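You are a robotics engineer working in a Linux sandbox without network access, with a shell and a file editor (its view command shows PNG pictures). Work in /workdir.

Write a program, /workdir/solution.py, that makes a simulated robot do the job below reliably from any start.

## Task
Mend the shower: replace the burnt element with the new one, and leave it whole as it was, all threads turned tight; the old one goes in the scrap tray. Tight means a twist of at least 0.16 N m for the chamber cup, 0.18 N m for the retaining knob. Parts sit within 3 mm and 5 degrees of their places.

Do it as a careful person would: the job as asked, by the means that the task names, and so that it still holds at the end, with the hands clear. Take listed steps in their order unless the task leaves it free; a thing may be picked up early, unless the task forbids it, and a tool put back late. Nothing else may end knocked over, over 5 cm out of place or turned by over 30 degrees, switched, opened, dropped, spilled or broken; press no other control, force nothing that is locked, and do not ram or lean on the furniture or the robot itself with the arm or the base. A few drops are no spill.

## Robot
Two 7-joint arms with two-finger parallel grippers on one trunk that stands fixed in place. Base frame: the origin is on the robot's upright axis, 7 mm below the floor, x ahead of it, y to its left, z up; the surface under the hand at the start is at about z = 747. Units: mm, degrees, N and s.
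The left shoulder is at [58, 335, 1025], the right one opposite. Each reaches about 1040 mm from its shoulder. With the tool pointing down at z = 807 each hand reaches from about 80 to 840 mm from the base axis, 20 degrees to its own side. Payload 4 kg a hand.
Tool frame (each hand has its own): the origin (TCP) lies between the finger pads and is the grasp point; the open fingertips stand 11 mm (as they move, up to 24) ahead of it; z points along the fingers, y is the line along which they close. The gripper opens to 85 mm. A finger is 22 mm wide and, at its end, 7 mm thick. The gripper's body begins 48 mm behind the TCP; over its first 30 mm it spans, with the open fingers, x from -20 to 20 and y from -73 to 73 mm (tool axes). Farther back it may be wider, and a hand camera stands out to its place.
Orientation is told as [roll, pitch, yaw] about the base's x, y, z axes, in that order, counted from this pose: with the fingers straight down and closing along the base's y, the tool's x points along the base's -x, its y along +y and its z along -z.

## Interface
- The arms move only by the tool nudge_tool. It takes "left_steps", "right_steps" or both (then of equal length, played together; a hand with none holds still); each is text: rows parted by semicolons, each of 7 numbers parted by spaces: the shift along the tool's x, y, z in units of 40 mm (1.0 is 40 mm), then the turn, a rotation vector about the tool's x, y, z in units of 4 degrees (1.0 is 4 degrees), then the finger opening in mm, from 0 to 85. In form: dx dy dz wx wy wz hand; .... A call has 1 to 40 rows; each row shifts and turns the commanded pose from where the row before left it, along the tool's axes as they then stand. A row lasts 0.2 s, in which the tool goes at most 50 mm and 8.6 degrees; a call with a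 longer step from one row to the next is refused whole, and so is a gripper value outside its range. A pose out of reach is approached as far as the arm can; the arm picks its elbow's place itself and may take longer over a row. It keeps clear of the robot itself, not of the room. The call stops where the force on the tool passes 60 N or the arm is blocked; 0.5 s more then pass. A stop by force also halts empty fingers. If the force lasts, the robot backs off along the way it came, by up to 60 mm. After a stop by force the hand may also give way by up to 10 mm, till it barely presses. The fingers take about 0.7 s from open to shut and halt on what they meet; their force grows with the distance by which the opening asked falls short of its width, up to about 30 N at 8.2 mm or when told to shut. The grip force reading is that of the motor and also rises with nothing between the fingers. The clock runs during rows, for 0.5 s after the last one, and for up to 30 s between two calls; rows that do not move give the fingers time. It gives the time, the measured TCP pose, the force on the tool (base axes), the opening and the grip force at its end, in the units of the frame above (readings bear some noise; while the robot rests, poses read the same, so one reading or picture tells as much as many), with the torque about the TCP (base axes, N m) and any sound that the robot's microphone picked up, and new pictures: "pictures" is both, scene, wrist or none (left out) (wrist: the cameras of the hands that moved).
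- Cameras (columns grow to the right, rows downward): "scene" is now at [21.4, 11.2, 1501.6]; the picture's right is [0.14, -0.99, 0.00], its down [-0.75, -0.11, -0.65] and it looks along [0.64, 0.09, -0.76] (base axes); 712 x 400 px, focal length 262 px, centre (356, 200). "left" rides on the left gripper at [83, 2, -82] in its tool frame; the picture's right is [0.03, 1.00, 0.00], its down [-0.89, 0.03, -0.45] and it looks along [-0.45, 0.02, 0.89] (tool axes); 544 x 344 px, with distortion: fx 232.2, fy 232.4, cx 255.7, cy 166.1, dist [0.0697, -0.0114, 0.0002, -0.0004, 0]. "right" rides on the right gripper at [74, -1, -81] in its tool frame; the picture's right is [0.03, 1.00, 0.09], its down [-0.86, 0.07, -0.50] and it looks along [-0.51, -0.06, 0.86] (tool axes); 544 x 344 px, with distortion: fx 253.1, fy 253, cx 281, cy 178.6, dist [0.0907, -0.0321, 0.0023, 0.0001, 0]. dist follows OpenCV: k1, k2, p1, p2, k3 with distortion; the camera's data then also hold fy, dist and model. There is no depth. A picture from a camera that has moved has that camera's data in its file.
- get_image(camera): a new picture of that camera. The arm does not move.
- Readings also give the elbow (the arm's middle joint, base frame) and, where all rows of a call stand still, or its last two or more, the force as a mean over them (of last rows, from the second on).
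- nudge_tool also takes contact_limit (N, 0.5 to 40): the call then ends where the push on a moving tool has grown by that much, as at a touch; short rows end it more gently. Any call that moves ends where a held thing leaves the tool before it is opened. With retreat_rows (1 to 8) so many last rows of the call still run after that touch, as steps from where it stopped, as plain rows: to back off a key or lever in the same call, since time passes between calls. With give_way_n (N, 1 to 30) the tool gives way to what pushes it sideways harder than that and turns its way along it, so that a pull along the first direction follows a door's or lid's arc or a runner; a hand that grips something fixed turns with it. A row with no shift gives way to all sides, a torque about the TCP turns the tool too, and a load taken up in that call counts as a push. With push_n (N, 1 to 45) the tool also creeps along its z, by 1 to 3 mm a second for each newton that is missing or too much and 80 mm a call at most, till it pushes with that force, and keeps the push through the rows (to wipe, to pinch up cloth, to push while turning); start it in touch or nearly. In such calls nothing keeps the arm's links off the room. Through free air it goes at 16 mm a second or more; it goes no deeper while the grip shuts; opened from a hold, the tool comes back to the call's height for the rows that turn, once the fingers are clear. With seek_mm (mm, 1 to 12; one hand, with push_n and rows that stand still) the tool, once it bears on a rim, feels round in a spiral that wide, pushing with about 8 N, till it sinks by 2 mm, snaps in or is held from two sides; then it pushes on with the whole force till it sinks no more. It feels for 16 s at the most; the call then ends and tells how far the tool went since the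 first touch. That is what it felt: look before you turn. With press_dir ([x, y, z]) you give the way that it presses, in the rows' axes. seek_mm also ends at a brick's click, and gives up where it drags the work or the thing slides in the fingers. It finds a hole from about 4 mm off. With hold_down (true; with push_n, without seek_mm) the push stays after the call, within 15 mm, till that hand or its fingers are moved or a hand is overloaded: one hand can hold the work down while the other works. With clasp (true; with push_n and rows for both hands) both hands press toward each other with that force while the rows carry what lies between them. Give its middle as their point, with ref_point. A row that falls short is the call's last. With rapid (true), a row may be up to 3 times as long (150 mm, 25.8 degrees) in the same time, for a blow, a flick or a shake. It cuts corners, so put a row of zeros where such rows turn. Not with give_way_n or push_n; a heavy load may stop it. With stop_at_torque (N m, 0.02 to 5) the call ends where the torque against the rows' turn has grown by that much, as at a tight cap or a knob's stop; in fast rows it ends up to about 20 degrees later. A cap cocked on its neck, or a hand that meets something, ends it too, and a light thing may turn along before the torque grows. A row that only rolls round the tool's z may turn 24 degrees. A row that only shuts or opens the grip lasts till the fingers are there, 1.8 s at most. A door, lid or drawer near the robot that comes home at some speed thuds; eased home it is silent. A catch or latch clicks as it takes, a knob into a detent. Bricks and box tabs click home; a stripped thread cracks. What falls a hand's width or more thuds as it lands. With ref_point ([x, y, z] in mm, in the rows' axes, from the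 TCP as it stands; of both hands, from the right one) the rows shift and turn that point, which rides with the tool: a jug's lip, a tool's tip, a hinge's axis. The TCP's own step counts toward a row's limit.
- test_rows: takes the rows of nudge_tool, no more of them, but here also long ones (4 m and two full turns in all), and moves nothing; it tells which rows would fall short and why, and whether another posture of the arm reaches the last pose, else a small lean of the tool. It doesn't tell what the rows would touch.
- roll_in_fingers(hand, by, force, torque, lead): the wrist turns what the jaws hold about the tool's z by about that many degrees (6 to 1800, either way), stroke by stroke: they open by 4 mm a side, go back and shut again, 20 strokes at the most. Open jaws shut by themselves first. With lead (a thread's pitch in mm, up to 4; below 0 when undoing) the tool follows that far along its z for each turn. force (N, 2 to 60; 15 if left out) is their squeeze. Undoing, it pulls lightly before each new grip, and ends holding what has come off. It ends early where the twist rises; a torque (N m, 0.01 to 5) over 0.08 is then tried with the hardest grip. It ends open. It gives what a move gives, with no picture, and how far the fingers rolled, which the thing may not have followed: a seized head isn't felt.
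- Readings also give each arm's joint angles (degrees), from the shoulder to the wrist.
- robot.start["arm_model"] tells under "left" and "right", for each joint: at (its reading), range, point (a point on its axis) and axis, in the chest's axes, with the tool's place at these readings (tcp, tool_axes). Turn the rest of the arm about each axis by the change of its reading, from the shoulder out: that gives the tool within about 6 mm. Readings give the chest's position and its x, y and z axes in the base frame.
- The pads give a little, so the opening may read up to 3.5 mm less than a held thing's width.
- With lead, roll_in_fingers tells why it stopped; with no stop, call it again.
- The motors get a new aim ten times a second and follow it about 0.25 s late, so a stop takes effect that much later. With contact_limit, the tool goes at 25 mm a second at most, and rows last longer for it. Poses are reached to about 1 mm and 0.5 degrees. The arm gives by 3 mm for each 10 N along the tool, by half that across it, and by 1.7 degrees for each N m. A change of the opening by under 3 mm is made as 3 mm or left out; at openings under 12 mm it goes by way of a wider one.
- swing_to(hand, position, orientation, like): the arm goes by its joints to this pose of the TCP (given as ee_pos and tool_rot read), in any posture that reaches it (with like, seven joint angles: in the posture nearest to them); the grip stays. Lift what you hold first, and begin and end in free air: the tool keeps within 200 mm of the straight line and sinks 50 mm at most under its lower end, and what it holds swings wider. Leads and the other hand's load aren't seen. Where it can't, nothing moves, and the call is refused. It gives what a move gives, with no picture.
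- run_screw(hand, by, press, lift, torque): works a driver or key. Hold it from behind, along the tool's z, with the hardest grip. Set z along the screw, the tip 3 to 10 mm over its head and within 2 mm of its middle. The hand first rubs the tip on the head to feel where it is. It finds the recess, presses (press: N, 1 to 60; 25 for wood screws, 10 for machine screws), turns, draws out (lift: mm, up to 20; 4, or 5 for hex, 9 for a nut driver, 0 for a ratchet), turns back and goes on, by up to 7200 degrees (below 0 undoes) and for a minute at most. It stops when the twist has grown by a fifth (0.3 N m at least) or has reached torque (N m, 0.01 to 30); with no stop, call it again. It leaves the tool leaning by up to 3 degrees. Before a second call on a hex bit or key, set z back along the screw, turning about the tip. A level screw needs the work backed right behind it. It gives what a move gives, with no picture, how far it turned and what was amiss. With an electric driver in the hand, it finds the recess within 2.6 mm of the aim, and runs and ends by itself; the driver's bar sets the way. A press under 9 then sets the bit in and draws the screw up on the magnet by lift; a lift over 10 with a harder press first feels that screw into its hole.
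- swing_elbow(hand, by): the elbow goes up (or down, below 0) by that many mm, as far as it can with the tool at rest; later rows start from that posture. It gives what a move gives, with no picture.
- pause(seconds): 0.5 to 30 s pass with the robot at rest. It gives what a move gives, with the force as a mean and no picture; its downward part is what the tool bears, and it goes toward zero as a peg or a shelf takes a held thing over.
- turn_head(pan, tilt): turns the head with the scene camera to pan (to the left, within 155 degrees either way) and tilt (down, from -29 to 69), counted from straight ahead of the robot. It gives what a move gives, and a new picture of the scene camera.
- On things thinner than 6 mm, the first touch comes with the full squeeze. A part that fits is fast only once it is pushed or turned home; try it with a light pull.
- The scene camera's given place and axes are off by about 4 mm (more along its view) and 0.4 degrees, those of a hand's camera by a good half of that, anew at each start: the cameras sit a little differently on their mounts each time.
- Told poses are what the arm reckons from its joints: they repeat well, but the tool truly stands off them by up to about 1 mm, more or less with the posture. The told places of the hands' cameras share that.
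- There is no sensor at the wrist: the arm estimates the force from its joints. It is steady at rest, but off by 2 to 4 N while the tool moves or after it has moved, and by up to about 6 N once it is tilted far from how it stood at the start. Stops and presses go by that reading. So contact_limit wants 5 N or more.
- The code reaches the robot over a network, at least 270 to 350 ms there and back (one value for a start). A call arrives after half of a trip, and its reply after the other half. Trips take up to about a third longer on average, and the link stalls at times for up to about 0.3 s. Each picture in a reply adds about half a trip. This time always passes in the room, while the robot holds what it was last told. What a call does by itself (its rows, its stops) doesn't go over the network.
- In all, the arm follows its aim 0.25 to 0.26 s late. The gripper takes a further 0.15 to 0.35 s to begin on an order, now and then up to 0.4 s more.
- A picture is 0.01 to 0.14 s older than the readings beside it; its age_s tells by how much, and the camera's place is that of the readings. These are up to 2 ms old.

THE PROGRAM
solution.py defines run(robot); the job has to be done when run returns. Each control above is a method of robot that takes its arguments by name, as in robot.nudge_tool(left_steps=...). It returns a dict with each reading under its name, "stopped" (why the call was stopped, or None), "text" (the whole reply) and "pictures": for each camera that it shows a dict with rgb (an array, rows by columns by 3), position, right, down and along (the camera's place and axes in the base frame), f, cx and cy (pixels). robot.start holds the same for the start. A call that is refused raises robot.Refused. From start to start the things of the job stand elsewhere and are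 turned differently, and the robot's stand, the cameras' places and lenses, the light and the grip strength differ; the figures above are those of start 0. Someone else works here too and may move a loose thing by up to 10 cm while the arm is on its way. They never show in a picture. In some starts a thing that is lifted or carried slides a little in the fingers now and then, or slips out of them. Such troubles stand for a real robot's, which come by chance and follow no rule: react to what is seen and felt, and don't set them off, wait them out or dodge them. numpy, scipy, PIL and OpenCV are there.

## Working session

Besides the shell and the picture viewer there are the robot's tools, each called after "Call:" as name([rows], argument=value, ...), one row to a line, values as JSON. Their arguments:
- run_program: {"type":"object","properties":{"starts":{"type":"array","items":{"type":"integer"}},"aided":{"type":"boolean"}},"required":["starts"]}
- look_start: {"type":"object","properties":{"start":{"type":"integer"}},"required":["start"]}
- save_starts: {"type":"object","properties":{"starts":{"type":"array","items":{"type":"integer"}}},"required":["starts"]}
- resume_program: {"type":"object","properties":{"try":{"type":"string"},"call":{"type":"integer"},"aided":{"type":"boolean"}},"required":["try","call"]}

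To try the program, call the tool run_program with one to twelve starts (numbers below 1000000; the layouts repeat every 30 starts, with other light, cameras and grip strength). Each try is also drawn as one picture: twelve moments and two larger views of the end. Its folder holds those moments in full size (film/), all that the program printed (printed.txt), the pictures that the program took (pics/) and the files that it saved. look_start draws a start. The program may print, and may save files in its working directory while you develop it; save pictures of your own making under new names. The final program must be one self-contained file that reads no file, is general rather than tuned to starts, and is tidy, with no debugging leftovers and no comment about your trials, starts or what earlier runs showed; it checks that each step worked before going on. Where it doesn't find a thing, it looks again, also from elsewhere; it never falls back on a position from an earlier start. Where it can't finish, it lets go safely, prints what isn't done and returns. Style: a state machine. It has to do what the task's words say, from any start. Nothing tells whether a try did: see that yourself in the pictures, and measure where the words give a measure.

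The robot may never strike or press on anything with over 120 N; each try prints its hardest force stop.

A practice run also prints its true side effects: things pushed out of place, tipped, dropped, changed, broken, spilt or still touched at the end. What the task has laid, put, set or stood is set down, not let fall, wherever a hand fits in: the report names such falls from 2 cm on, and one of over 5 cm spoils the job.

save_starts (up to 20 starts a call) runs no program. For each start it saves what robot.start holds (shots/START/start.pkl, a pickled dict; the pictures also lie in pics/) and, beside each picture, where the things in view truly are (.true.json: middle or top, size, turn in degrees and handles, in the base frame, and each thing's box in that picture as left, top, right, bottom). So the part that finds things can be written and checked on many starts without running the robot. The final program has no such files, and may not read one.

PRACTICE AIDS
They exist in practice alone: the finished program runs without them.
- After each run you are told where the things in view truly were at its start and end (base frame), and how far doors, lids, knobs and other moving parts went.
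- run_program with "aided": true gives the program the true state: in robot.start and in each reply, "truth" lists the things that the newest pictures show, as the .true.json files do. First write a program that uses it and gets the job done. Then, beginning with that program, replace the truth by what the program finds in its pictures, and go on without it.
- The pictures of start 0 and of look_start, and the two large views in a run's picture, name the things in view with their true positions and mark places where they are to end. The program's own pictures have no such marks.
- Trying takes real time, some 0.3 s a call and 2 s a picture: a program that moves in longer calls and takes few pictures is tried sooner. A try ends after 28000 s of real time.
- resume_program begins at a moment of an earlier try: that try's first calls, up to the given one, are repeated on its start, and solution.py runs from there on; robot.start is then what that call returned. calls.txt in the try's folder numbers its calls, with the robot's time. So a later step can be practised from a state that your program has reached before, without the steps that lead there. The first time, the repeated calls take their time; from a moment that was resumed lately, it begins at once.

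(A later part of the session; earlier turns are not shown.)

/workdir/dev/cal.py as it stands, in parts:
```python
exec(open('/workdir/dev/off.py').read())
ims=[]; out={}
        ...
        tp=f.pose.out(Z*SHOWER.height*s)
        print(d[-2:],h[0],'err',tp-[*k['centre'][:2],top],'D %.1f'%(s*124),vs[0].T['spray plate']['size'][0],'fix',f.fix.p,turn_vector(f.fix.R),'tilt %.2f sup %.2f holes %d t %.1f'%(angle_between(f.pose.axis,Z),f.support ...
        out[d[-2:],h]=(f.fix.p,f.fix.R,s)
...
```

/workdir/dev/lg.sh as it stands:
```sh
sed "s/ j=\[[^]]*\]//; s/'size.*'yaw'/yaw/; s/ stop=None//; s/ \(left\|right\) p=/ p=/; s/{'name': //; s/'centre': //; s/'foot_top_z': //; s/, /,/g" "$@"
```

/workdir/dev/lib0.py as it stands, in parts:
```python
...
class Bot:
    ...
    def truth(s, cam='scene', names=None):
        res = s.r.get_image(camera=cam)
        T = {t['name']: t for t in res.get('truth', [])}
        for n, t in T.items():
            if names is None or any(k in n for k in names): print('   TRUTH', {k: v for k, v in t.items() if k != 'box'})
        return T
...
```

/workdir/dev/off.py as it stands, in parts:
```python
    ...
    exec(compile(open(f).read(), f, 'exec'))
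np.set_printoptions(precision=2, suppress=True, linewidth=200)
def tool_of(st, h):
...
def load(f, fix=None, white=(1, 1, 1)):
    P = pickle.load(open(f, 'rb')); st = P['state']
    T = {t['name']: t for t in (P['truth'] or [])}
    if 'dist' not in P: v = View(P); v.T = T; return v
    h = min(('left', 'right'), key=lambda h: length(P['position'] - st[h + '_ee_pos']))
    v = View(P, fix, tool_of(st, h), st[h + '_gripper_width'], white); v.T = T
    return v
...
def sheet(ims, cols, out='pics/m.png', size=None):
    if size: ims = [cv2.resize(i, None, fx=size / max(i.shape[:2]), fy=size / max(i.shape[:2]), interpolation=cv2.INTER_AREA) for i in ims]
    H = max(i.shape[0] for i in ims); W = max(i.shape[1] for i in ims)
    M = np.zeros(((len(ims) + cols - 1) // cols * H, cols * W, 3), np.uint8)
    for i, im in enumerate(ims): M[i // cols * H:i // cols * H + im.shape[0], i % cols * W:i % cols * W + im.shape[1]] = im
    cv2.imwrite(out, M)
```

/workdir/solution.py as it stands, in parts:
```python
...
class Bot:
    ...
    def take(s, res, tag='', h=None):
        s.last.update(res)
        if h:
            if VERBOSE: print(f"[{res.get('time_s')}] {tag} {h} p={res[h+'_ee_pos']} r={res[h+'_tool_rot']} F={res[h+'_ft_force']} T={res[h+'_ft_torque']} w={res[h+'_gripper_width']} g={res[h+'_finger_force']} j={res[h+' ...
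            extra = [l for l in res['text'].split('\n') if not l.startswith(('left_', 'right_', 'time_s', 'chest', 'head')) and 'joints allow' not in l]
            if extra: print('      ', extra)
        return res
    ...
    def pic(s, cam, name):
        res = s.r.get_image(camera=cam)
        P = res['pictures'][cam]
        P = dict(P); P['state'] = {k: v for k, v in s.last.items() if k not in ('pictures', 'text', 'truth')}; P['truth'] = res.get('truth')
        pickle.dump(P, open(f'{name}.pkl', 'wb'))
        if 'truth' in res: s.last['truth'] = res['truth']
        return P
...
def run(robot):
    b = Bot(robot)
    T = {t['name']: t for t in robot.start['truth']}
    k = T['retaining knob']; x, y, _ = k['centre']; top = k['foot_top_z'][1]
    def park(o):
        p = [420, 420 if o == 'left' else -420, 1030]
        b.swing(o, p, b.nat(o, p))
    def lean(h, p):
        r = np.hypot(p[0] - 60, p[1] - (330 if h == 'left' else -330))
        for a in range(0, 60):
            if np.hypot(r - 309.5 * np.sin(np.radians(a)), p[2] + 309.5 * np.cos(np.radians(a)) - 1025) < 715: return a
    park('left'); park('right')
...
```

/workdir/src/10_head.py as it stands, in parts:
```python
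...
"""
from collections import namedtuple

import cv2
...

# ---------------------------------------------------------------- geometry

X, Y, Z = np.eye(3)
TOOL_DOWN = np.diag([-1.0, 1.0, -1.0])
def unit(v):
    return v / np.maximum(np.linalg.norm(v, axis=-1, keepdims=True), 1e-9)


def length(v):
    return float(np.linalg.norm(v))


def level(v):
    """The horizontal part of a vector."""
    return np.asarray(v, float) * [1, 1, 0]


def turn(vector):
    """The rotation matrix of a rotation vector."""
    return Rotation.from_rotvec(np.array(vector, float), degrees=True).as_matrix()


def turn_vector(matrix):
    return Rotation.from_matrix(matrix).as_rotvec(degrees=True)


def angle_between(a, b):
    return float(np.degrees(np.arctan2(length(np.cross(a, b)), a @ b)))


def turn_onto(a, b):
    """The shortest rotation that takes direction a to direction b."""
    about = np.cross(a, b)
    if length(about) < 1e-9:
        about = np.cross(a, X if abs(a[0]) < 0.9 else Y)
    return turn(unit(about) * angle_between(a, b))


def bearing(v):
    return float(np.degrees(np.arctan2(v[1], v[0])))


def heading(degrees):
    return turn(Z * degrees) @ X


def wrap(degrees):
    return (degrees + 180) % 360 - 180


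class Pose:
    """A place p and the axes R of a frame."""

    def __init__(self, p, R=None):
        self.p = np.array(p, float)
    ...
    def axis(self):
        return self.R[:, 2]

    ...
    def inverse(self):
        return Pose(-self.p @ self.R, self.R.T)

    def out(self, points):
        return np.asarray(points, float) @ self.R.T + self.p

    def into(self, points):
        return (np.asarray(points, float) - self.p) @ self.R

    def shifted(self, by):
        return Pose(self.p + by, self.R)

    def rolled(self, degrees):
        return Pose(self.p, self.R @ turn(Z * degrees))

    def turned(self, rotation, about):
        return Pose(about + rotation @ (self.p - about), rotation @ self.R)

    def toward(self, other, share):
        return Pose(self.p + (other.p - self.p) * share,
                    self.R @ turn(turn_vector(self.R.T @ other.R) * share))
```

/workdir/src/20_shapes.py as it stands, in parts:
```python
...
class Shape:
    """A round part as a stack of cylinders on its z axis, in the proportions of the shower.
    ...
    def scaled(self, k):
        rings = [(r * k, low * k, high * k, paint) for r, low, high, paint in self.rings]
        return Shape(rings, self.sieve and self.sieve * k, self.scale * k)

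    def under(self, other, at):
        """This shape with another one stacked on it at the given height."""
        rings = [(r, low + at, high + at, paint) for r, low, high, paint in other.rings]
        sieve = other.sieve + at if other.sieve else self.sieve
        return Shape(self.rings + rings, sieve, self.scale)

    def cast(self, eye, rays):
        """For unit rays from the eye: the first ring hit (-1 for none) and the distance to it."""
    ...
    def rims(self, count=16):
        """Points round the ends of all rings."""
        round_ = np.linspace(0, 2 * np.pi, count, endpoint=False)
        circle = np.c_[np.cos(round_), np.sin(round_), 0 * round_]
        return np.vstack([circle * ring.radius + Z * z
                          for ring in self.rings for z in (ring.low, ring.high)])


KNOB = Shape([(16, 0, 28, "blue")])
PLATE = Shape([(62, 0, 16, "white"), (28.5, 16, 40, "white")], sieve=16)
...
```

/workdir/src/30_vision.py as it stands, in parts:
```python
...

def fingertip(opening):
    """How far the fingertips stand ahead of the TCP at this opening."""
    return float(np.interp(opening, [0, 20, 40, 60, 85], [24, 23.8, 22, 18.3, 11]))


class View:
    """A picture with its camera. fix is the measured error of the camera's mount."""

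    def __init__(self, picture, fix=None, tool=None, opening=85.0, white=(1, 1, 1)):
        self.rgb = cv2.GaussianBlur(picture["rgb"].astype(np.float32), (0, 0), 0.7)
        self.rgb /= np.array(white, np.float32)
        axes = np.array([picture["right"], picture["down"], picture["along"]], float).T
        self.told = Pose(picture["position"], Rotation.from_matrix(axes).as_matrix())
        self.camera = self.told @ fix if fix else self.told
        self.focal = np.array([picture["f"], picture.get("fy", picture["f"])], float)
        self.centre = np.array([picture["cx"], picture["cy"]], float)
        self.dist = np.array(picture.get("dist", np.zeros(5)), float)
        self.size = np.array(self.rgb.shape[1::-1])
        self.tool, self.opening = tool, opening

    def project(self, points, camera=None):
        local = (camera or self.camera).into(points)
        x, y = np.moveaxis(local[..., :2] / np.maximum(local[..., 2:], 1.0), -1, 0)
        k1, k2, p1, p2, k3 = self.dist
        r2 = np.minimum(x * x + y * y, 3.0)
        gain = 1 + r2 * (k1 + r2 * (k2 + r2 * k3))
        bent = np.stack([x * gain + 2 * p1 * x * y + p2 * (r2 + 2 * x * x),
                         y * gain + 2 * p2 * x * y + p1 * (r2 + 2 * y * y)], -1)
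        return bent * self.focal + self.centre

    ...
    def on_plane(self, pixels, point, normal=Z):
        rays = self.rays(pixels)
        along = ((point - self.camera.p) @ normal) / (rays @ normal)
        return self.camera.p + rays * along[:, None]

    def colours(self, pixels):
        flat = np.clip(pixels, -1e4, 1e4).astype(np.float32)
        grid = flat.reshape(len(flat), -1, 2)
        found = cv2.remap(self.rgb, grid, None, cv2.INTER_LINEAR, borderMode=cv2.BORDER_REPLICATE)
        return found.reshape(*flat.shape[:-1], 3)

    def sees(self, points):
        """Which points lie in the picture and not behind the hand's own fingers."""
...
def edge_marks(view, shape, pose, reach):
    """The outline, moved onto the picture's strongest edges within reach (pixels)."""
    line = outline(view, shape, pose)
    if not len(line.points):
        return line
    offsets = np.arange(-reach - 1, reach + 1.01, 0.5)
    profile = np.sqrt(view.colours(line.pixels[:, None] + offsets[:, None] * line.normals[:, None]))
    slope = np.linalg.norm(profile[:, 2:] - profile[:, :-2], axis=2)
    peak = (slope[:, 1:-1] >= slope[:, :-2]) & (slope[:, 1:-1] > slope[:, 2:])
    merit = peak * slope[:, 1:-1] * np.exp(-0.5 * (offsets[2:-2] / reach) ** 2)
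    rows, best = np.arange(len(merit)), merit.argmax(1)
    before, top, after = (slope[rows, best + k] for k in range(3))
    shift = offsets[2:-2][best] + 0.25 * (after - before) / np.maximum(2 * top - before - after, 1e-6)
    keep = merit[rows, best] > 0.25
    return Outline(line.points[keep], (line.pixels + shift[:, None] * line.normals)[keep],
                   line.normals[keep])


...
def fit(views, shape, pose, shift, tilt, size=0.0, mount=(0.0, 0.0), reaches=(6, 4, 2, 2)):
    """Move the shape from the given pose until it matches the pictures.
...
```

View /workdir/pics/m.png

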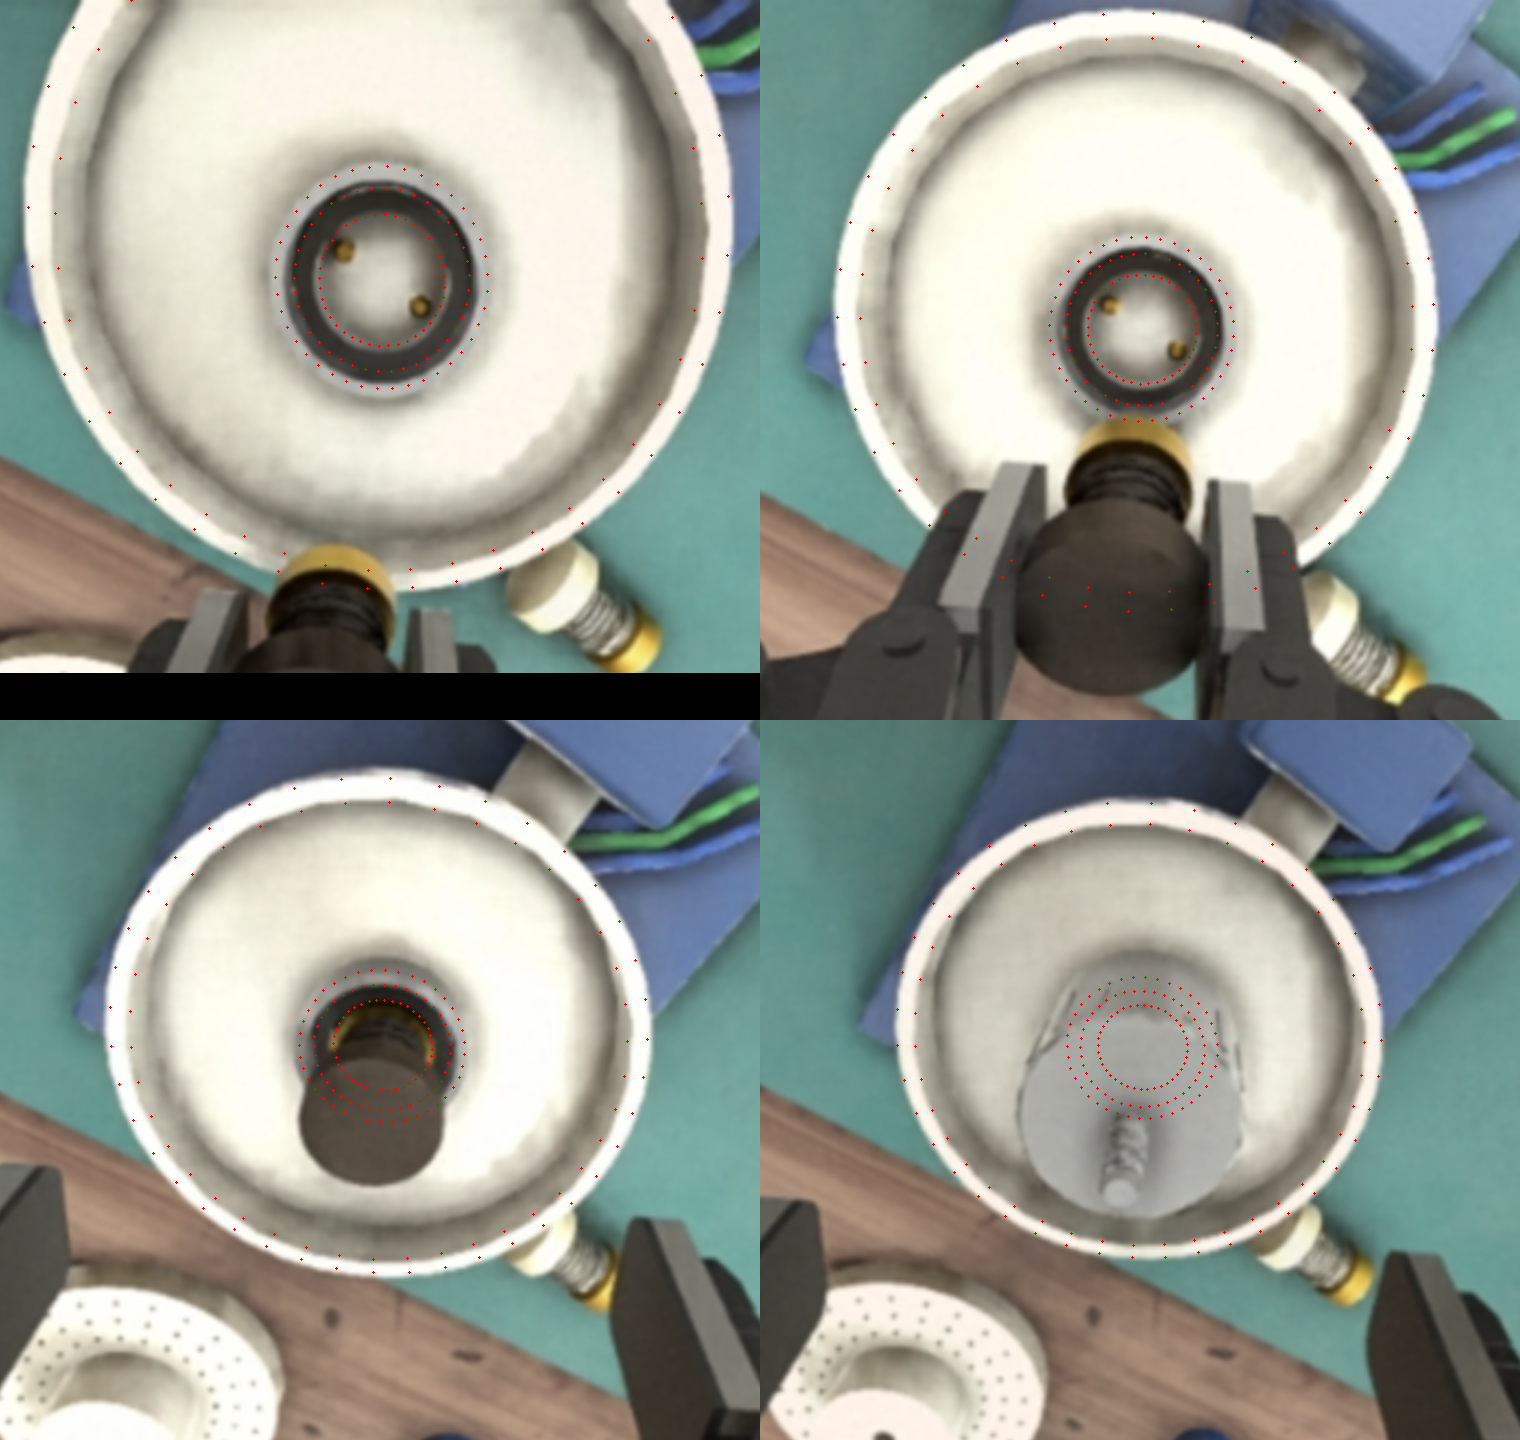

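```bash
cd /workdir && df -h . | tail -1 && python3 - <<'E'
p='src/10_head.py'; s=open(p).read()
s=s.replace("from collections import namedtuple\n","from collections import Counter, namedtuple\n")
s=s.replace('''def wrap(degrees):
    return (degrees + 180) % 360 - 180
''','''def wrap(degrees):
    return (degrees + 180) % 360 - 180


def grid(*axes):
    """All combinations of the given values, one to a row."""
    return np.stack(np.meshgrid(*axes), -1).reshape(-1, len(axes)).astype(float)
''')
s=s.replace('''# ---------------------------------------------------------------- geometry
''','''
class Setback(Exception):
    """A step did not work out. The state machine recovers and tries it again."""


# ---------------------------------------------------------------- geometry
''')
open(p,'w').write(s)

p='src/20_shapes.py'; s=open(p).read()
i=s.index('KNOB = Shape')
s=s[:i].rstrip('\n')+'''

    def resting(self, axes, spot):
        """The pose with these axes in which the part rests with its middle over the spot."""
        lowest = (self.rims() @ axes.T)[:, 2].min()
        return Pose(spot - level(axes[:, 2]) * self.height / 2 - Z * lowest, axes)


ELEMENT_SEAT, CUP_SEAT, PLATE_SEAT, KNOB_SEAT = 62.3, 62.8, 78.3, 118.3    # over the mat
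SIEVE_RADII = np.array([36.0, 45.0, 54.0])

KNOB = Shape([(16, 0, 28, "blue")])
PLATE = Shape([(62, 0, 16, "white"), (28.5, 16, 40, "white")], sieve=16)
CUP = Shape([(24.5, 0, 52, "grey"), (3.8, 52, 79, "grey")])
COVER = CUP.under(PLATE, PLATE_SEAT - CUP_SEAT).under(KNOB, KNOB_SEAT - CUP_SEAT)
NEW = Shape([(11.3, 0, 10.3, "brass"), (9, 10.3, 34.6, "coil"), (14.5, 34.6, 45.4, "cream")])
BURNT = Shape([(11.3, 0, 10.3, "brass"), (10, 10.3, 34.6, "char"), (14.5, 34.6, 45.4, "char")])
BOWL = Shape([(50, 10, 35, "bowl"), (58, 35, 55, "bowl"), (62, 55, 78, "bowl")])
OPEN_SHOWER = BOWL.under(Shape([(62.4, 0, 1.1, "white")]), 77)
SHOWER = BOWL.under(PLATE, PLATE_SEAT).under(KNOB, KNOB_SEAT)

# handle: the ring to grip; seat: the foot's height over the mat; entry: how far over its seat
# the part stands at most once it has found its way in; pitch and turns: those of its thread
Kind = namedtuple("Kind", "shape handle seat entry pitch turns")
KINDS = {
    "burnt element": Kind(BURNT, 2, ELEMENT_SEAT, 4.0, None, 0),
    "new element": Kind(NEW, 2, ELEMENT_SEAT, 4.0, None, 0),
    "cup": Kind(CUP, 0, CUP_SEAT, 9.0, 3.0, 2.3),
    "plate": Kind(PLATE, 1, PLATE_SEAT, 4.0, None, 0),
    "knob": Kind(KNOB, 0, KNOB_SEAT, 13.0, 1.25, 6.0),
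    "cover": Kind(COVER, 4, CUP_SEAT, 9.0, 3.0, 2.3),      # cup, plate and knob in one piece
}


class Part:
    """A part at its measured size, and where it was last seen or put."""

    def __init__(self, name, scale, pose):
        kind = KINDS[name]
        self.name, self.pose = name, pose
        self.shape = kind.shape.scaled(scale)
        self.handle = self.shape.rings[kind.handle]
        self.width = 2 * self.handle.radius
        self.seat = kind.seat * scale
        self.entry, self.pitch, self.turns = kind.entry, kind.pitch, kind.turns
        self.mounted = False

    @property
    def middle(self):
        return self.pose.out(Z * self.shape.height / 2)

    @property
    def grip_point(self):
        return self.pose.out(Z * (self.handle.high - 1))

    @property
    def upright(self):
        return self.pose.axis[2] > 0.9

    def mount(self, shower, over=0.0):
        self.pose, self.mounted = shower.shifted(Z * (self.seat + over)), True


'''
open(p,'w').write(s)

p='src/30_vision.py'; s=open(p).read()
s=s.replace('''def fingertip(opening):''','''# Each paint's redness, blueness and brightness (logarithms, against white) and their spreads.
PAINTS = {
    "white": ((0.0, 0.0, -0.05), (0.07, 0.08, 0.3)),
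    "blue": ((-0.47, 0.78, -0.1), (0.25, 0.25, 0.5)),
    "grey": ((-0.01, 0.03, -0.38), (0.06, 0.07, 0.3)),
    "cream": ((0.04, -0.14, -0.05), (0.07, 0.08, 0.4)),
    "coil": ((0.02, -0.06, -0.55), (0.08, 0.11, 0.4)),
    "brass": ((0.2, -0.85, -0.55), (0.18, 0.27, 0.6)),
    "char": ((0.1, -0.12, -1.25), (0.08, 0.11, 0.4)),
}


def fingertip(opening):''')
s=s.replace('''    def __init__(self, picture, fix=None, tool=None, opening=85.0, white=(1, 1, 1)):
        self.rgb = cv2.GaussianBlur(picture["rgb"].astype(np.float32), (0, 0), 0.7)
        self.rgb /= np.array(white, np.float32)
''','''    def __init__(self, picture, fix=None, tool=None, opening=85.0, white=None):
        self.rgb = cv2.GaussianBlur(picture["rgb"].astype(np.float32), (0, 0), 0.7)
        self.balance(self.brightest() if white is None else white)
''')
s=s.replace('''    def project(self, points, camera=None):''','''    def brightest(self, mask=...):
        colours = self.rgb[mask].reshape(-1, 3)
        paleness = colours.min(1)
        return 0.95 * colours[paleness >= np.percentile(paleness, 95)].mean(0)

    def balance(self, white):
        red, green, blue = np.moveaxis(np.log(self.rgb / np.float32(white) + 0.02), -1, 0)
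        self.redness, self.blueness = red - green, blue - (red + green) / 2
        self.brightness = np.maximum(np.maximum(red, green), blue)
        self.matches = {}

    def match(self, paint):
        """For each pixel, how much it looks like the paint, from 0 to 1."""
        if paint not in self.matches:
            tones = self.redness, self.blueness, self.brightness
            self.matches[paint] = np.exp(-0.5 * sum(((tone - mean) / spread) ** 2 for tone, mean, spread
                                                    in zip(tones, *PAINTS[paint])))
        return self.matches[paint]

    def project(self, points, camera=None):''')
s=s.replace('''    def colours(self, pixels):
        flat = np.clip(pixels, -1e4, 1e4).astype(np.float32)
        grid = flat.reshape(len(flat), -1, 2)
        found = cv2.remap(self.rgb, grid, None, cv2.INTER_LINEAR, borderMode=cv2.BORDER_REPLICATE)
        return found.reshape(*flat.shape[:-1], 3)

''','')
s=s.replace('''class View:''','''def sample(image, pixels):
    """The image's values at the given pixels, interpolated."""
    where = np.clip(pixels, -1e4, 1e4).astype(np.float32).reshape(len(pixels), -1, 2)
    found = cv2.remap(image, where, None, cv2.INTER_LINEAR, borderMode=cv2.BORDER_REPLICATE)
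    return found.reshape(pixels.shape[:-1] + image.shape[2:])


class View:''')
s=s.replace("np.sqrt(view.colours(line.pixels[:, None] + offsets[:, None] * line.normals[:, None]))","np.sqrt(sample(view.rgb, line.pixels[:, None] + offsets[:, None] * line.normals[:, None]))")
open(p,'w').write(s.rstrip('\n')+'\n\n\n')
E
cat > src/40_finding.py <<'E'
# ---------------------------------------------------------------- finding

def cover_pixels(view, shape, pose):
    """Pixels on and round the part that the fingers don't hide, and the paint due at each."""
    corners = view.project(pose.out(shape.rims(8)))
    middle, span = (corners.max(0) + corners.min(0)) / 2, np.ptp(corners, axis=0)
    steps = np.linspace(-0.6, 0.6, 24)
    pixels = middle + span * grid(steps, steps)
    rays = view.rays(pixels)
    first, _ = shape.cast(pose.into(view.camera.p), rays @ pose.R)
    paints = np.array([ring.paint for ring in shape.rings] + ["none"])[first]
    seen = view.sees(view.camera.p + rays * length(pose.out(Z * shape.height / 2) - view.camera.p))
    seen &= (seen & (first >= 0)).sum() > 0.5 * (first >= 0).sum()
    return pixels[seen], paints[seen]


def likeness(view, shape, pose):
    """How well the picture's colours match the part at this pose, from 0 to 1."""
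    pixels, paints = cover_pixels(view, shape, pose)
    scores, weights = [], []
    for paint in PAINTS.keys() & set(paints):
        match = sample(view.match(paint), pixels)
        around = match[paints == "none"].sum() / max((paints == "none").sum(), 1)
        scores.append(np.log(max(match[paints == paint].mean() * (1 - around), 0.02)))
        weights.append(np.sqrt((paints == paint).sum()))
    return float(np.exp(np.average(scores, weights=weights))) if scores else 0.0


def blobs(view, paint, radius, count=3):
    """The pixels where patches of the paint, of about this radius, stand out most."""
    match = view.match(paint)
    strength = cv2.GaussianBlur(match, (0, 0), 0.5 * radius) - cv2.blur(match, (int(5 * radius),) * 2)
    peaks = (strength == cv2.dilate(strength, np.ones((int(2 * radius) + 1,) * 2))) & (strength > 0.05)
    rows, columns = np.nonzero(peaks)
    return np.c_[columns, rows][np.argsort(-strength[peaks])[:count]]


def attitudes(shape):
    """The ways in which the part may rest, as axes."""
    if shape.sieve:
        return [np.eye(3)]
    directions = [Z, -Z] + [heading(degrees) for degrees in range(0, 360, 15)]
    return [turn_onto(Z, direction) for direction in directions]


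def spot(view, shape, ground, last=None):
    """The pose at which the picture shows the part best, or None.

    ground(view, pixel, over) gives the point on the pixel's ray that lies so high over what
    a part could rest on. last is where the part is expected.
    """
    guesses = [last] if last else []
    rests = [shape.resting(axes, np.zeros(3)) for axes in attitudes(shape)]
    distance = length(ground(view, view.centre, shape.height / 2) - view.camera.p)
    for ring in {ring.paint: ring for ring in sorted(shape.rings) if ring.paint in PAINTS}.values():
        for pixel in blobs(view, ring.paint, min(ring.radius * view.focal[0] / distance, 60)):
            for rest in rests:
                middle = rest.out(Z * (ring.low + ring.high) / 2)
                guesses.append(rest.shifted(ground(view, pixel, middle[2]) - middle))
    guesses.sort(key=lambda pose: -likeness(view, shape, pose))
    best, best_score = None, 0.15
    for guess in guesses[:4]:
        found = fit([view], shape, guess, 5, 2 if shape.sieve else 10, reaches=(8, 5, 3, 2))
        score = likeness(view, shape, found.pose) * found.support
        dbg('guess', found.pose.p, found.pose.axis, 'sup %.2f score %.2f' % (found.support, score))  #dbg
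        if score > best_score:
            best, best_score = found.pose, score
    return best


def level_ground(height):
    return lambda view, pixel, over: view.on_plane(pixel, Z * (height + over))[0]


def patch(view, mask, height):
    """The rectangle (pose, half sides) round the mask's largest patch, taken to lie level."""
    mask = cv2.morphologyEx(mask.astype(np.uint8), cv2.MORPH_OPEN, np.ones((3, 3)))
    borders, _ = cv2.findContours(mask, cv2.RETR_EXTERNAL, cv2.CHAIN_APPROX_NONE)
    if not borders:
        return Pose(Z * height), np.zeros(2)
    border = view.on_plane(max(borders, key=cv2.contourArea)[:, 0], Z * height)
    (x, y), sides, yaw = cv2.minAreaRect(border[:, :2].astype(np.float32))
    return Pose([x, y, height], turn(Z * yaw)), np.array(sides) / 2


def floor_plan(view, height):
    """For each pixel, the point that it shows on a level plane."""
    rays = view.rays(grid(np.arange(view.size[0]), np.arange(view.size[1])))
    points = view.camera.p + rays * (height - view.camera.p[2]) / np.minimum(rays[:, 2:], -0.01)
    return points.reshape(view.size[1], view.size[0], 3)


def stand_direction(views, shower, scale):
    """The bearing from the shower's axis to the post of its blue stand."""
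    plate = grid(np.linspace(-68, 103, 36), np.linspace(-73, 73, 30), [10]) * scale

    def blue(degrees):
        points = Pose(shower.p, turn(Z * degrees)).out(plate)
        return sum(((sample(view.blueness, view.project(points)) > 0.37) & view.sees(points)).sum()
                   for view in views)

    return max(range(-180, 180, 2), key=blue)


E
cat > src/50_bench.py <<'E'
# ---------------------------------------------------------------- the bench

ROUGH_HEIGHT = 750.0    # of the work surface, good for the first look only
MAT_THICKNESS = 11.0
TRAY_RIM, TRAY_FLOOR = 21.0, 4.0
LEAFLET_HEIGHT = 280.0


class Block:
    """An upright prism on a rectangle grown by corner; hollow down to its floor, if it has one."""

    WALL = 5.0

    def __init__(self, pose, half, top, corner=0.0, floor=None):
        self.pose, self.half, self.top, self.corner = pose, np.array(half), top, corner
        self.floor = top if floor is None else floor

    def gap(self, points):
        """The level distance from its side, below 0 inside."""
        beyond = np.abs(self.pose.into(points)[..., :2]) - self.half
        return np.linalg.norm(np.maximum(beyond, 0), axis=-1) + np.minimum(beyond.max(-1), 0) - self.corner

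    def heights(self, points, margin):
        gap = self.gap(points)
        return np.where(gap > margin, -np.inf, np.where(gap < -self.WALL - margin, self.floor, self.top))


def part_blocks(part):
    rise, run = abs(part.pose.axis[2]), length(level(part.pose.axis))
    for ring in part.shape.rings:
        middle, half = part.pose.out(Z * (ring.low + ring.high) / 2), (ring.high - ring.low) / 2
        yield Block(Pose(middle), (0, 0), middle[2] + half * rise + ring.radius * run,
                    np.hypot(ring.radius, half * run))


class Bench:
    """What stands where on the work surface, as a map of heights."""

    def __init__(self):
        self.mat = self.tray = self.leaflet = self.shower = None
        self.body = []
        self.parts = {}

    def see_mat(self, scene, height):
        plan = floor_plan(scene, height)
        teal = (scene.redness < -0.2) & (scene.blueness > 0.05) & (np.linalg.norm(level(plan), axis=2) < 1200)
        teal &= scene.brightness > np.median(np.append(scene.brightness[teal], 0)) - 0.35
        self.mat = Block(*patch(scene, teal, height), height)
        if self.mat.half.min() < 120:
            raise Setback("the work mat is not in view")
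        scene.balance(scene.brightest(self.mat.gap(plan) < 0))

    def see_tray(self, view):
        """Take the tray's place from the view, if that shows all of it."""
        rim = self.mat.top + TRAY_RIM
        near = self.mat.gap(floor_plan(view, rim)) < 120
        pose, half = patch(view, near & (view.redness > 0.7), rim - 3)
        whole = 35 < half.min() < 65 and 50 < half.max() < 85
        dbg('tray', pose.p, half, whole, truth('scrap tray'))  #dbg
        if whole:
            self.tray = Block(pose, half, rim, floor=self.mat.top + TRAY_FLOOR)
        return whole

    def see_leaflet(self, scene):
        plan = floor_plan(scene, self.mat.top)
        paper = ((scene.match("white") > 0.2) & (self.mat.gap(plan) < 0)).astype(np.uint8)
        shower = scene.project(self.shower.out(SHOWER.rims() * [1.3, 1.3, 1.1]))
        cv2.fillConvexPoly(paper, cv2.convexHull(shower.astype(np.int32)), 0)
        paper = cv2.morphologyEx(paper, cv2.MORPH_CLOSE, np.ones((3, 9)))
        self.leaflet = Block(*patch(scene, paper, self.mat.top), self.mat.top + LEAFLET_HEIGHT, 8)

    def set_shower(self, shower, scale, direction):
        self.shower, foot = shower, shower.p[2]
        stand = Pose(shower.p, turn(Z * direction))
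        self.body = [
            Block(stand @ Pose(X * 17.5 * scale), np.array([88, 75]) * scale, foot + 11 * scale),
            Block(stand @ Pose(X * 85 * scale), np.array([28, 22]) * scale, foot + 80 * scale),
            Block(stand, (0, 0), foot + 78 * scale, 63 * scale, floor=foot + 62 * scale),
            Block(stand, (0, 0), foot + 73 * scale, 21 * scale),
        ]

    def things(self, without=None):
        """The blocks of everything but the mat and the given part."""
        parts = [part for part in self.parts.values() if part is not without]
        return [self.tray, self.leaflet, *self.body, *(b for part in parts for b in part_blocks(part))]

    def heights(self, points, margin=0.0, without=None):
        """The height of the highest thing within the margin round each point."""
        tops = [block.heights(points, margin) for block in [self.mat] + self.things(without)]
        return np.maximum(np.max(tops, axis=0), self.mat.top - MAT_THICKNESS)

    def ground_for(self, part):
        """The ground that spot() needs to look for this part."""
        blocks = [block for block in [self.mat] + self.things(part) if block is not self.leaflet]
        blocks.sort(key=lambda block: -block.floor)

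        def ground(view, pixel, over):
            ray = view.rays(pixel)[0]
            for block in blocks + [None]:
                floor = block.floor if block else self.mat.top - MAT_THICKNESS
                point = view.camera.p + ray * (floor + over - view.camera.p[2]) / min(ray[2], -0.01)
                if not block or block.gap(point) < 0:
                    return point

        return ground

    def free_spots(self, part, shoulder):
        """Bare, level places for the part in easy reach of the shoulder, the best first."""
        steps = np.arange(-280, 281, 20)
        spots = self.shower.p + grid(steps, steps, [0])
        radius = max(part.shape.radius, part.shape.height / 2)
        from_shower = np.linalg.norm(spots - self.shower.p, axis=1)
        from_shoulder = np.linalg.norm(level(spots - shoulder), axis=1)
        edge = self.mat.gap(spots)
        room = np.min([block.gap(spots) for block in self.things(part)], axis=0) - radius
        bare = ((np.abs(edge) > radius + 20) & (room > 40) & (self.leaflet.gap(spots) > 150)
                & (from_shower > 170) & (from_shower < 280) & (np.abs(from_shoulder - 540) < 140))
        cost = 0.3 * from_shower + 0.5 * np.abs(from_shoulder - 550) - np.minimum(room, 100) + 40 * (edge > 0)
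        spots[:, 2] = self.mat.top - MAT_THICKNESS * (edge > 0)
        return spots[bare][np.argsort(cost[bare])]


E
cat > src/60_arm.py <<'E'
# ---------------------------------------------------------------- moving

WIDE = 85.0             # the gripper's full opening
CLEARANCE = 15.0        # kept from things while travelling
TOUCH = 6.0             # N, the change of force that counts as a touch
ROLL = 150.0            # how far the wrist rolls to either side
EASY_REACH, FULL_REACH = 0.972, 0.99    # shares of the stretched arm's length


def hand_points(opening):
    """Points on the outside of the fingers, gripper, camera and wrist, in the tool's frame."""
    gap, tip = opening / 2, fingertip(opening)
    half = np.vstack([grid([-11, 0, 11], [gap, gap + 7], [tip, tip - 12]),
                      grid([-12, 0, 12], [gap, gap + 14], [tip - 25, tip - 40]),
                      grid([-20, 0, 20], [gap + 5, gap + 28], [tip - 52]),
                      grid([-24, 0, 24], [0, 25, 50, 76], [-45, -80]),
                      grid([-45, 0, 45], [0, 42], [-80, -130, -200, -310]),
                      grid([50, 80, 108], [0, 25, 48], [-62, -115])])
    return np.vstack([half, half * [1, -1, 1]])


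class Arm:
    """One arm: its reach, and its moves over the bench."""

    def __init__(self, robot, side, bench):
        self.robot, self.side, self.bench = robot, side, bench
        self.mirror = 1 if side == "left" else -1
        model = robot.start["arm_model"][side]
        chest = Pose(robot.start["chest position"], np.transpose(robot.start["chest axes"]))
        joints = chest.out(model["point"])
        self.shoulder = level(joints[0]) + Z * joints[1, 2]
        self.upper, self.fore = length(joints[3] - joints[1]), length(joints[5] - joints[3])
        self.hand = length(chest.out(model["tcp"]) - joints[5])
        self.home = self.stance(self.shoulder + [360, 90 * self.mirror, 5])
        self.reply = robot.start
        self.aim = self.pose            # the commanded pose
        self.opening = WIDE             # the commanded opening
        self.load = self.held = None    # the loose part in the fingers, and its pose in the tool
        self.heard = ""

    def reading(self, name):
        return np.array(self.reply[f"{self.side}_{name}"], float)

    @property
    def pose(self):
        axes = Rotation.from_euler("xyz", self.reading("tool_rot"), degrees=True).as_matrix()
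        return Pose(self.reading("ee_pos"), axes @ TOOL_DOWN)

    @property
    def width(self):
        return float(self.reading("gripper_width"))

    # ---- poses

    def stance(self, point, roll=0.0, axis=-Z):
        """The tool at the point, pointing along the axis; unrolled, its camera is on the far side."""
        upright = turn(Z * (bearing(point - self.shoulder) + 180)) @ TOOL_DOWN
        return Pose(point, turn_onto(-Z, axis) @ upright).rolled(roll)

    def roll_of(self, pose):
        return bearing(self.stance(pose.p, 0, pose.axis).R.T @ pose.R[:, 0])

    def to_wrist(self, pose):
        return pose.p - pose.axis * self.hand - self.shoulder

    def leant(self, pose, reach=EASY_REACH):
        """The pose, leant outward as little as brings it within reach."""
        about = np.cross(unit(level(pose.p - self.shoulder)), Z)
        for _ in range(120):
            if length(self.to_wrist(pose)) < reach * (self.upper + self.fore):
                break
            pose = pose.turned(turn(about * 0.5), pose.p)
        return pose

    def posture(self, pose):
        """The joint angles that reach the pose with the elbow up."""
        reach = self.to_wrist(pose)
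        cosine = (reach @ reach - self.upper ** 2 - self.fore ** 2) / (2 * self.upper * self.fore)
        elbow = np.degrees(np.arccos(np.clip(cosine, -1, 1)))
        lift = angle_between(Z, reach) - bearing(X * self.upper + heading(elbow) * self.fore)
        forearm = turn(Z * bearing(reach)) @ turn(Y * (lift + elbow))
        twist, bend, roll = Rotation.from_matrix(forearm.T @ pose.R).as_euler("ZYZ", degrees=True)
        return [-self.mirror * bearing(reach), lift, 0.0, float(elbow),
                self.mirror * float(twist), float(bend), self.mirror * wrap(float(roll) + 180)]

    def is_easy(self, pose):
        """Whether the arm gets to the pose well clear of its joints' ends and dead points."""
        _, _, _, elbow, twist, bend, roll = self.posture(pose)
        return (18 < elbow < 138 and abs(twist) < 100 and 20 < bend < 110 and abs(roll) < ROLL + 5
                and abs(self.roll_of(pose)) < 170 and abs(roll * self.mirror - self.roll_of(pose)) < 90)

    def room(self, pose, margin=CLEARANCE, opening=None, without=None):
        """How far the hand and its load could sink from the pose before they meet something."""
        points = hand_points(self.width if opening is None else opening)
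        if self.load:
            points = np.vstack([points, self.held.out(self.load.shape.rims()), self.held.p])
        points = pose.out(points)
        return float((points[:, 2] - self.bench.heights(points, margin, without or self.load)).min())

    def cleared(self, pose, clearance=CLEARANCE):
        return pose.shifted(Z * max(clearance - self.room(pose), 0))

    # ---- moves

    def note(self, reply):
        """Take in a reply; a load that has left the fingers is a setback."""
        self.reply = reply
        self.heard += str(reply.get("heard") or "")
        if self.load:
            part, part.pose = self.load, self.pose @ self.held
            if self.width < 12 or "left the" in (reply["stopped"] or ""):
                self.load, self.aim = None, self.pose
                raise Setback(f"the {part.name} slipped out of the fingers")
        return reply["stopped"]

    def play(self, poses, **options):
        """Run one row to each pose. Returns why the move was stopped, or None."""
        for first in range(0, len(poses), 40):
            rows, last = [], self.aim
            for pose in poses[first:first + 40]:
                step, last = last.inverse() @ pose, pose
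                numbers = [*step.p / 40, *turn_vector(step.R) / 4, self.opening]
                rows.append(" ".join(f"{number:.5f}" for number in numbers))
            reply = self.robot.nudge_tool(**{f"{self.side}_steps": "; ".join(rows)}, **options)
            self.aim = last
            if self.note(reply):
                self.aim = self.pose
                return reply["stopped"]
            if length(self.pose.p - last.p) > 15 or length(turn_vector(self.pose.R.T @ last.R)) > 8:
                self.aim = self.pose
                raise Setback(f"the {self.side} arm fell short of its aim")
        return None

    def line(self, targets, step):
        """Poses along straight lines through the targets, a row apart."""
        poses, start = [], self.aim
        for target in targets:
            count = 1 + int(max(length(target.p - start.p) / step,
                                length(turn_vector(start.R.T @ target.R)) / 7.5))
            poses += [self.leant(start.toward(target, (k + 1) / count), FULL_REACH) for k in range(count)]
            start = poses[-1]
        return poses

    def go(self, *targets, step=35.0):
        stopped = self.play(self.line(targets, step))
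        if stopped:
            raise Setback(f"the {self.side} arm {stopped}")
        self.aim = self.pose

    def feel(self, target, limit=TOUCH, step=2.0):
        """Move toward the target until something resists. True if something did."""
        start = self.aim
        way = unit(target.p - start.p)
        stopped = self.play(self.line([target], step), contact_limit=limit)
        if stopped:
            share = (self.pose.p - start.p) @ way / length(target.p - start.p)
            self.aim = self.leant(start.toward(target, share), FULL_REACH)
        return bool(stopped)

    def roll(self, degrees, feed=0.0, step=22.0, **options):
        """Roll about the tool's axis while feeding along it. True if the roll was stopped."""
        shares = np.linspace(0, 1, 2 + int(abs(degrees) / step))[1:]
        poses = [self.aim.shifted(self.aim.axis * feed * k).rolled(degrees * k) for k in shares]
        return bool(self.play(poses, **options))

    def set_fingers(self, opening):
        self.opening = float(np.clip(opening, 0, WIDE))
        self.play([self.aim])

    def travel(self, target):
        """Go to the target over the top of everything on the bench."""
        start = self.aim
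        ends = np.array([[*pose.p, *pose.axis, self.roll_of(pose)] for pose in (start, target)])
        turning = np.hypot(ends[1, 6] - ends[0, 6], angle_between(start.axis, target.axis))
        count = 2 + int(max(length(target.p - start.p) / 34, turning / 6.5))
        way = [self.stance(row[:3], row[6], unit(row[3:6])) for row in np.linspace(*ends, count)]
        lowest = max(pose.p[2] - self.room(pose) for pose in way) + CLEARANCE
        self.go(*[pose.shifted(Z * max(lowest - pose.p[2], 0)) for pose in way], target)
        if abs(self.reading("joint angles")[2]) > 20:
            self.note(self.robot.swing_elbow(hand=self.side, by=150))
            self.aim = self.pose

    def swing_home(self):
        """Go home by the joints, which also brings the arm into its elbow-up posture."""
        angles = Rotation.from_matrix(self.home.R @ TOOL_DOWN).as_euler("xyz", degrees=True)
        self.note(self.robot.swing_to(hand=self.side, position=self.home.p.tolist(),
                                      orientation=angles.tolist(), like=self.posture(self.home)))
        self.aim = self.pose

    def go_home(self):
        if length(self.pose.p - self.home.p) > 10:
            self.travel(self.home)


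E
```

```text
/dev/vda        252G  2.0G   80G   3% /
```

```bash
cd /workdir && grep "TRUTH.*cup" runs/013_start4/log.txt | sh dev/lg.sh; sh dev/lg.sh runs/014_start4/log.txt | grep -v "plate" | grep -A1 "spin 300" | cut -c1-200; grep "TRUTH.*knob" runs/014_start4/log.txt | sh dev/lg.sh | tail -6
cat > src/70_skills.py <<'E'
# ---------------------------------------------------------------- handling

SNUG, TIGHT = 0.35, 0.42    # N m: ends the quick strokes; is then measured at rest
PUSH_HOME = 30.0            # N, for the element's push fit
SAFE_PULL = 12.0            # N, less than the shower weighs


class Hand(Arm):
    """An arm with its camera, and what it can do with the parts."""

    def __init__(self, robot, side, bench):
        super().__init__(robot, side, bench)
        self.fix = self.white = None    # the camera's mount error and its colour of white
        self.shower = None              # the shower's foot, as this arm reckons it
        self.scale = 1.0

    # ---- looking and feeling

    def look(self):
        picture = self.robot.get_image(camera=self.side)["pictures"][self.side]
        return View(picture, self.fix, self.pose, self.width, self.white)

    def look_from(self, point, roll=0.0):
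        self.travel(self.leant(self.cleared(self.stance(point, roll))))
        return self.look()

    def look_over(self, point, height):
        """A view of the point from above and a little short of it, clear of the fingers."""
        return self.look_from(point + Z * height - unit(level(point - self.shoulder)) * 70)

    def look_round(self, point, rolls):
        views = [self.look_from(point, rolls[0])]
        for by in np.diff(rolls):
            self.roll(by)
            views.append(self.look())
        return views

    def touch(self, top, limit=TOUCH):
        """Feel with shut fingers how high the thing stands whose top is expected at this point."""
        self.set_fingers(0)
        above = self.leant(self.stance(top + Z * 40, np.clip(self.roll_of(self.aim), -ROLL, ROLL)))
        tool = Pose(top - above.axis * fingertip(0), above.R)
        self.travel(tool.shifted(Z * 16))
        if not self.feel(tool.shifted(-Z * (12 + 0.3 * limit)), limit, 1.5):
            raise Setback("the fingers felt nothing where the top should be")
        height = self.pose.out(hand_points(0))[:, 2].min()
        self.go(tool.shifted(Z * 16))
        self.set_fingers(WIDE)
        dbg('touch', 'height-top %.2f' % (height - top[2]))  #dbg
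        return height

    def survey(self):
        """Measure the closed shower's place and size, and with them this hand's camera."""
        self.fix = self.white = None
        foot = self.bench.shower
        views = [self.look_over(foot.out(Z * SHOWER.height), 100)]
        guess = spot(views[0], SHOWER, level_ground(foot.p[2]), foot)
        if not guess:
            raise Setback(f"the {self.side} camera does not show the shower")
        rough = fit(views, SHOWER, Pose(guess.p), 10, 0, size=0.04, reaches=(14, 8, 4, 2))
        shape = SHOWER.scaled(rough.scale)
        views += self.look_round(rough.pose.out(Z * (shape.height + 50)), (0, 120, -120))
        settings = dict(tilt=0, size=0.04, mount=(2.5, 0.3), reaches=(10, 5, 3, 2, 2))
        seen = fit(views, shape, rough.pose, (5, 5, 8), **settings)
        if seen.support < 0.6 or seen.holes < 25:
            raise Setback(f"what the {self.side} camera shows is not the closed shower")
        top = seen.pose.out(Z * shape.height * seen.scale)
        top[2] = self.touch(top)
        found = fit(views, shape, Pose(top - Z * shape.height), (3, 3, 0), **settings)
        self.shower, self.fix, self.scale = found.pose, found.fix, rough.scale * found.scale
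        for view in views:
            view.camera = view.told @ self.fix
        pixels, paints = cover_pixels(views[0], SHOWER.scaled(self.scale), self.shower)
        self.white = np.percentile(sample(views[0].rgb, pixels[paints == "white"]), 20, axis=0) / 0.86
        dbg('survey', top, 'scale %.3f %.3f D %.1f' % (rough.scale * seen.scale, self.scale, self.scale * 124), self.fix.p, self.white, 'sup %.2f' % found.support, truth('retaining knob'), truth('spray plate'))  #dbg
        return views

    def see_shower(self):
        """Find the shower's axis anew. Returns "knob", "plate", "burnt element" or None: what shows on top."""
        side = 1 if self.roll_of(self.aim) > 0 else -1
        views = self.look_round(self.shower.out(Z * (SHOWER.height * self.scale + 50)), (80 * side, -80 * side))
        settings = dict(tilt=0, size=0.005, reaches=(14, 8, 4, 2, 2))
        found = fit(views, BOWL.under(PLATE, PLATE_SEAT).scaled(self.scale), self.shower, 4, **settings)
        covered = found.holes > 25
        if not covered:
            found = fit(views, OPEN_SHOWER.scaled(self.scale), self.shower, (4, 4, 0.5), **settings)
        dbg('see_shower', found.pose.p - self.shower.p, 'sup %.2f holes %d' % (found.support, found.holes), truth('clamped shower body'))  #dbg
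        if found.support < 0.5:
            raise Setback("the shower is not where it was")
        self.shower = self.shower.shifted(level(found.pose.p - self.shower.p))

        def shows(paint, height):
            face = self.shower.out(Shape([(8, height, height, paint)]).rims() * self.scale)
            dbg('shows', paint, [sample(view.match(paint), view.project(face)).mean() for view in views])  #dbg
            return np.mean([sample(view.match(paint), view.project(face)) for view in views]) > 0.3

        if covered:
            return "knob" if shows("blue", SHOWER.height) else "plate"
        return "burnt element" if shows("char", ELEMENT_SEAT + BURNT.height) else None

    def measure(self, part):
        """Look at the part closely from two sides, following it if it has moved. True if it is there."""
        for _ in range(3):
            aimed = part.middle
            point = aimed + Z * (part.shape.height / 2 + 50)
            outside = np.clip(wrap(bearing(aimed - self.shoulder) - bearing(aimed - self.shower.p)), -100, 100)
            rolls = sorted((outside - 45, outside + 45), key=lambda roll: abs(roll - self.roll_of(self.aim)))
            views = [self.look_from(point, rolls[0])]
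            guess = spot(views[0], part.shape, self.bench.ground_for(part), part.pose)
            if not guess:
                return False
            part.pose = guess
            if length(level(part.middle - aimed)) > 40:
                continue
            views.append(self.look_from(point, rolls[1]))
            found = fit(views, part.shape, guess, 5, 10, reaches=(8, 5, 3, 2, 2))
            if angle_between(found.pose.axis, Z) < 5:
                found = fit(views, part.shape, Pose(found.pose.p), 3, 0, reaches=(4, 2, 2))
            dbg('measure', part.name, found.pose.out(Z * part.shape.height / 2), found.pose.axis, 'sup %.2f' % found.support, [round(likeness(view, part.shape, found.pose), 2) for view in views], truth(part.name))  #dbg
            if found.support > 0.5 and min(likeness(view, part.shape, found.pose) for view in views) > 0.25:
                part.pose = found.pose
                return True
        return False

    def find(self, part, expected=True):
        """Measure the part where it is expected, or else search for it all round the shower."""
        front = bearing(-self.shower.p)
        lookouts = [self.shower.p + heading(front + by) * 200 for by in (0, 45, -45, 90, -90)]
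        lookouts.sort(key=lambda point: length(point - part.pose.p))
        lookouts.insert(0, level(part.pose.p) + Z * self.shower.p[2])
        self.set_fingers(WIDE)
        if expected and self.measure(part):
            return
        for point in lookouts:
            guess = spot(self.look_over(point, 200), part.shape, self.bench.ground_for(part))
            if guess:
                part.pose = guess
                if self.measure(part):
                    return
        raise Setback(f"the {part.name} is nowhere to be seen")

    # ---- picking and placing

    def reach_round(self, tool, width):
        """Come down to the pose with the fingers open round a thing of this width."""
        self.set_fingers(width + 20)
        self.travel(tool.shifted(Z * 30))
        if self.feel(tool, step=3.0) and self.pose.p[2] > tool.p[2] + 3:
            raise Setback("something is in the way of the fingers")

    def shut_on(self, part, width):
        self.set_fingers(0)
        dbg('shut', part.name, 'w-width %.1f' % (self.width - width), 'off', self.pose.into(part.middle))  #dbg
        if not -4.5 < self.width - width < 2.5:
            raise Setback(f"the fingers missed the {part.name}")
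        closing = self.pose.R[:, 1]
        part.pose = part.pose.shifted(closing * (closing @ (self.pose.p - part.middle)))

    def hold(self, part):
        self.load, self.held, part.mounted = part, self.pose.inverse() @ part.pose, False

    def take(self, part, lean=0.0):
        """Grip an upright part along its axis. Shutting from two sides centres it in the fingers."""
        def grip(roll):
            return self.stance(part.grip_point, roll, -part.pose.axis)

        def cramped(rolls):
            room = min(self.room(grip(roll), 6, part.width + 20, part) for roll in np.linspace(*rolls, 5))
            return room < 3, abs(rolls[0] - self.roll_of(self.aim)) + abs(rolls[1])

        pairs = [(roll - by, roll + by) for roll in range(-105, 106, 15) for by in (45, -45)]
        first, second = min(pairs, key=cramped)
        self.reach_round(grip(first), part.width)
        self.shut_on(part, part.width)
        self.set_fingers(part.width + 16)
        self.roll(second - first)
        self.go(grip(second) @ Pose(np.zeros(3), turn(Y * lean)))
        self.shut_on(part, part.width)
        self.hold(part)

    def check_hold(self):
        """See whether the load has slid in the fingers, and allow for it."""
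        shape, expected = self.load.shape, self.pose @ self.held
        found = fit([self.look()], shape, expected, 4, 8, reaches=(14, 8, 4, 2, 2))
        ends = np.array([0 * Z, Z * shape.height])
        slid = np.linalg.norm(found.pose.out(ends) - expected.out(ends), axis=1).max()
        dbg('hold', self.load.name, 'slid %.1f sup %.2f' % (slid, found.support), ((found.pose.out(ends) - expected.out(ends)) @ self.pose.R).ravel(), 'mid', expected.out(Z * shape.height / 2), truth(self.load.name))  #dbg
        if found.support > 0.5 and slid > 4:
            self.held = self.pose.inverse() @ found.pose

    def placings(self, part, held, axes):
        """Poses of the part, resting on free spots with these axes turned about the vertical, that the arm can make."""
        for spot_ in self.bench.free_spots(part, self.shoulder)[:40:4]:
            poses = [part.shape.resting(turn(Z * yaw) @ axes, spot_) for yaw in range(0, 360, 15)]
            tools = [pose @ held.inverse() for pose in poses]
            good = [pose for pose, tool in zip(poses, tools)
                    if self.is_easy(tool) and self.room(tool, 10, WIDE, part) > 3]
            if good:
                return good
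        return []

    def put_aside(self, axis=Z):
        """Set the load down on a free spot, standing (axis up) or lying (axis level)."""
        part = self.load

        def effort(pose):
            tool = pose @ self.held.inverse()
            crosswise = abs(pose.axis @ unit(level(pose.p - self.shoulder)))
            inward = pose.axis @ unit(level(self.shower.p - pose.p))
            return (abs(self.roll_of(tool) - self.roll_of(self.aim)) + 3 * abs(self.posture(tool)[5] - 65)
                    + 400 * crosswise + 100 * inward)

        poses = self.placings(part, self.held, turn_onto(part.pose.axis, axis) @ part.pose.R)
        if not poses:
            raise Setback(f"there is no free spot for the {part.name}")
        self.set_down(min(poses, key=effort))

    def set_down(self, pose):
        """Lower the load until it rests at about this pose, let go and back off."""
        part = self.load
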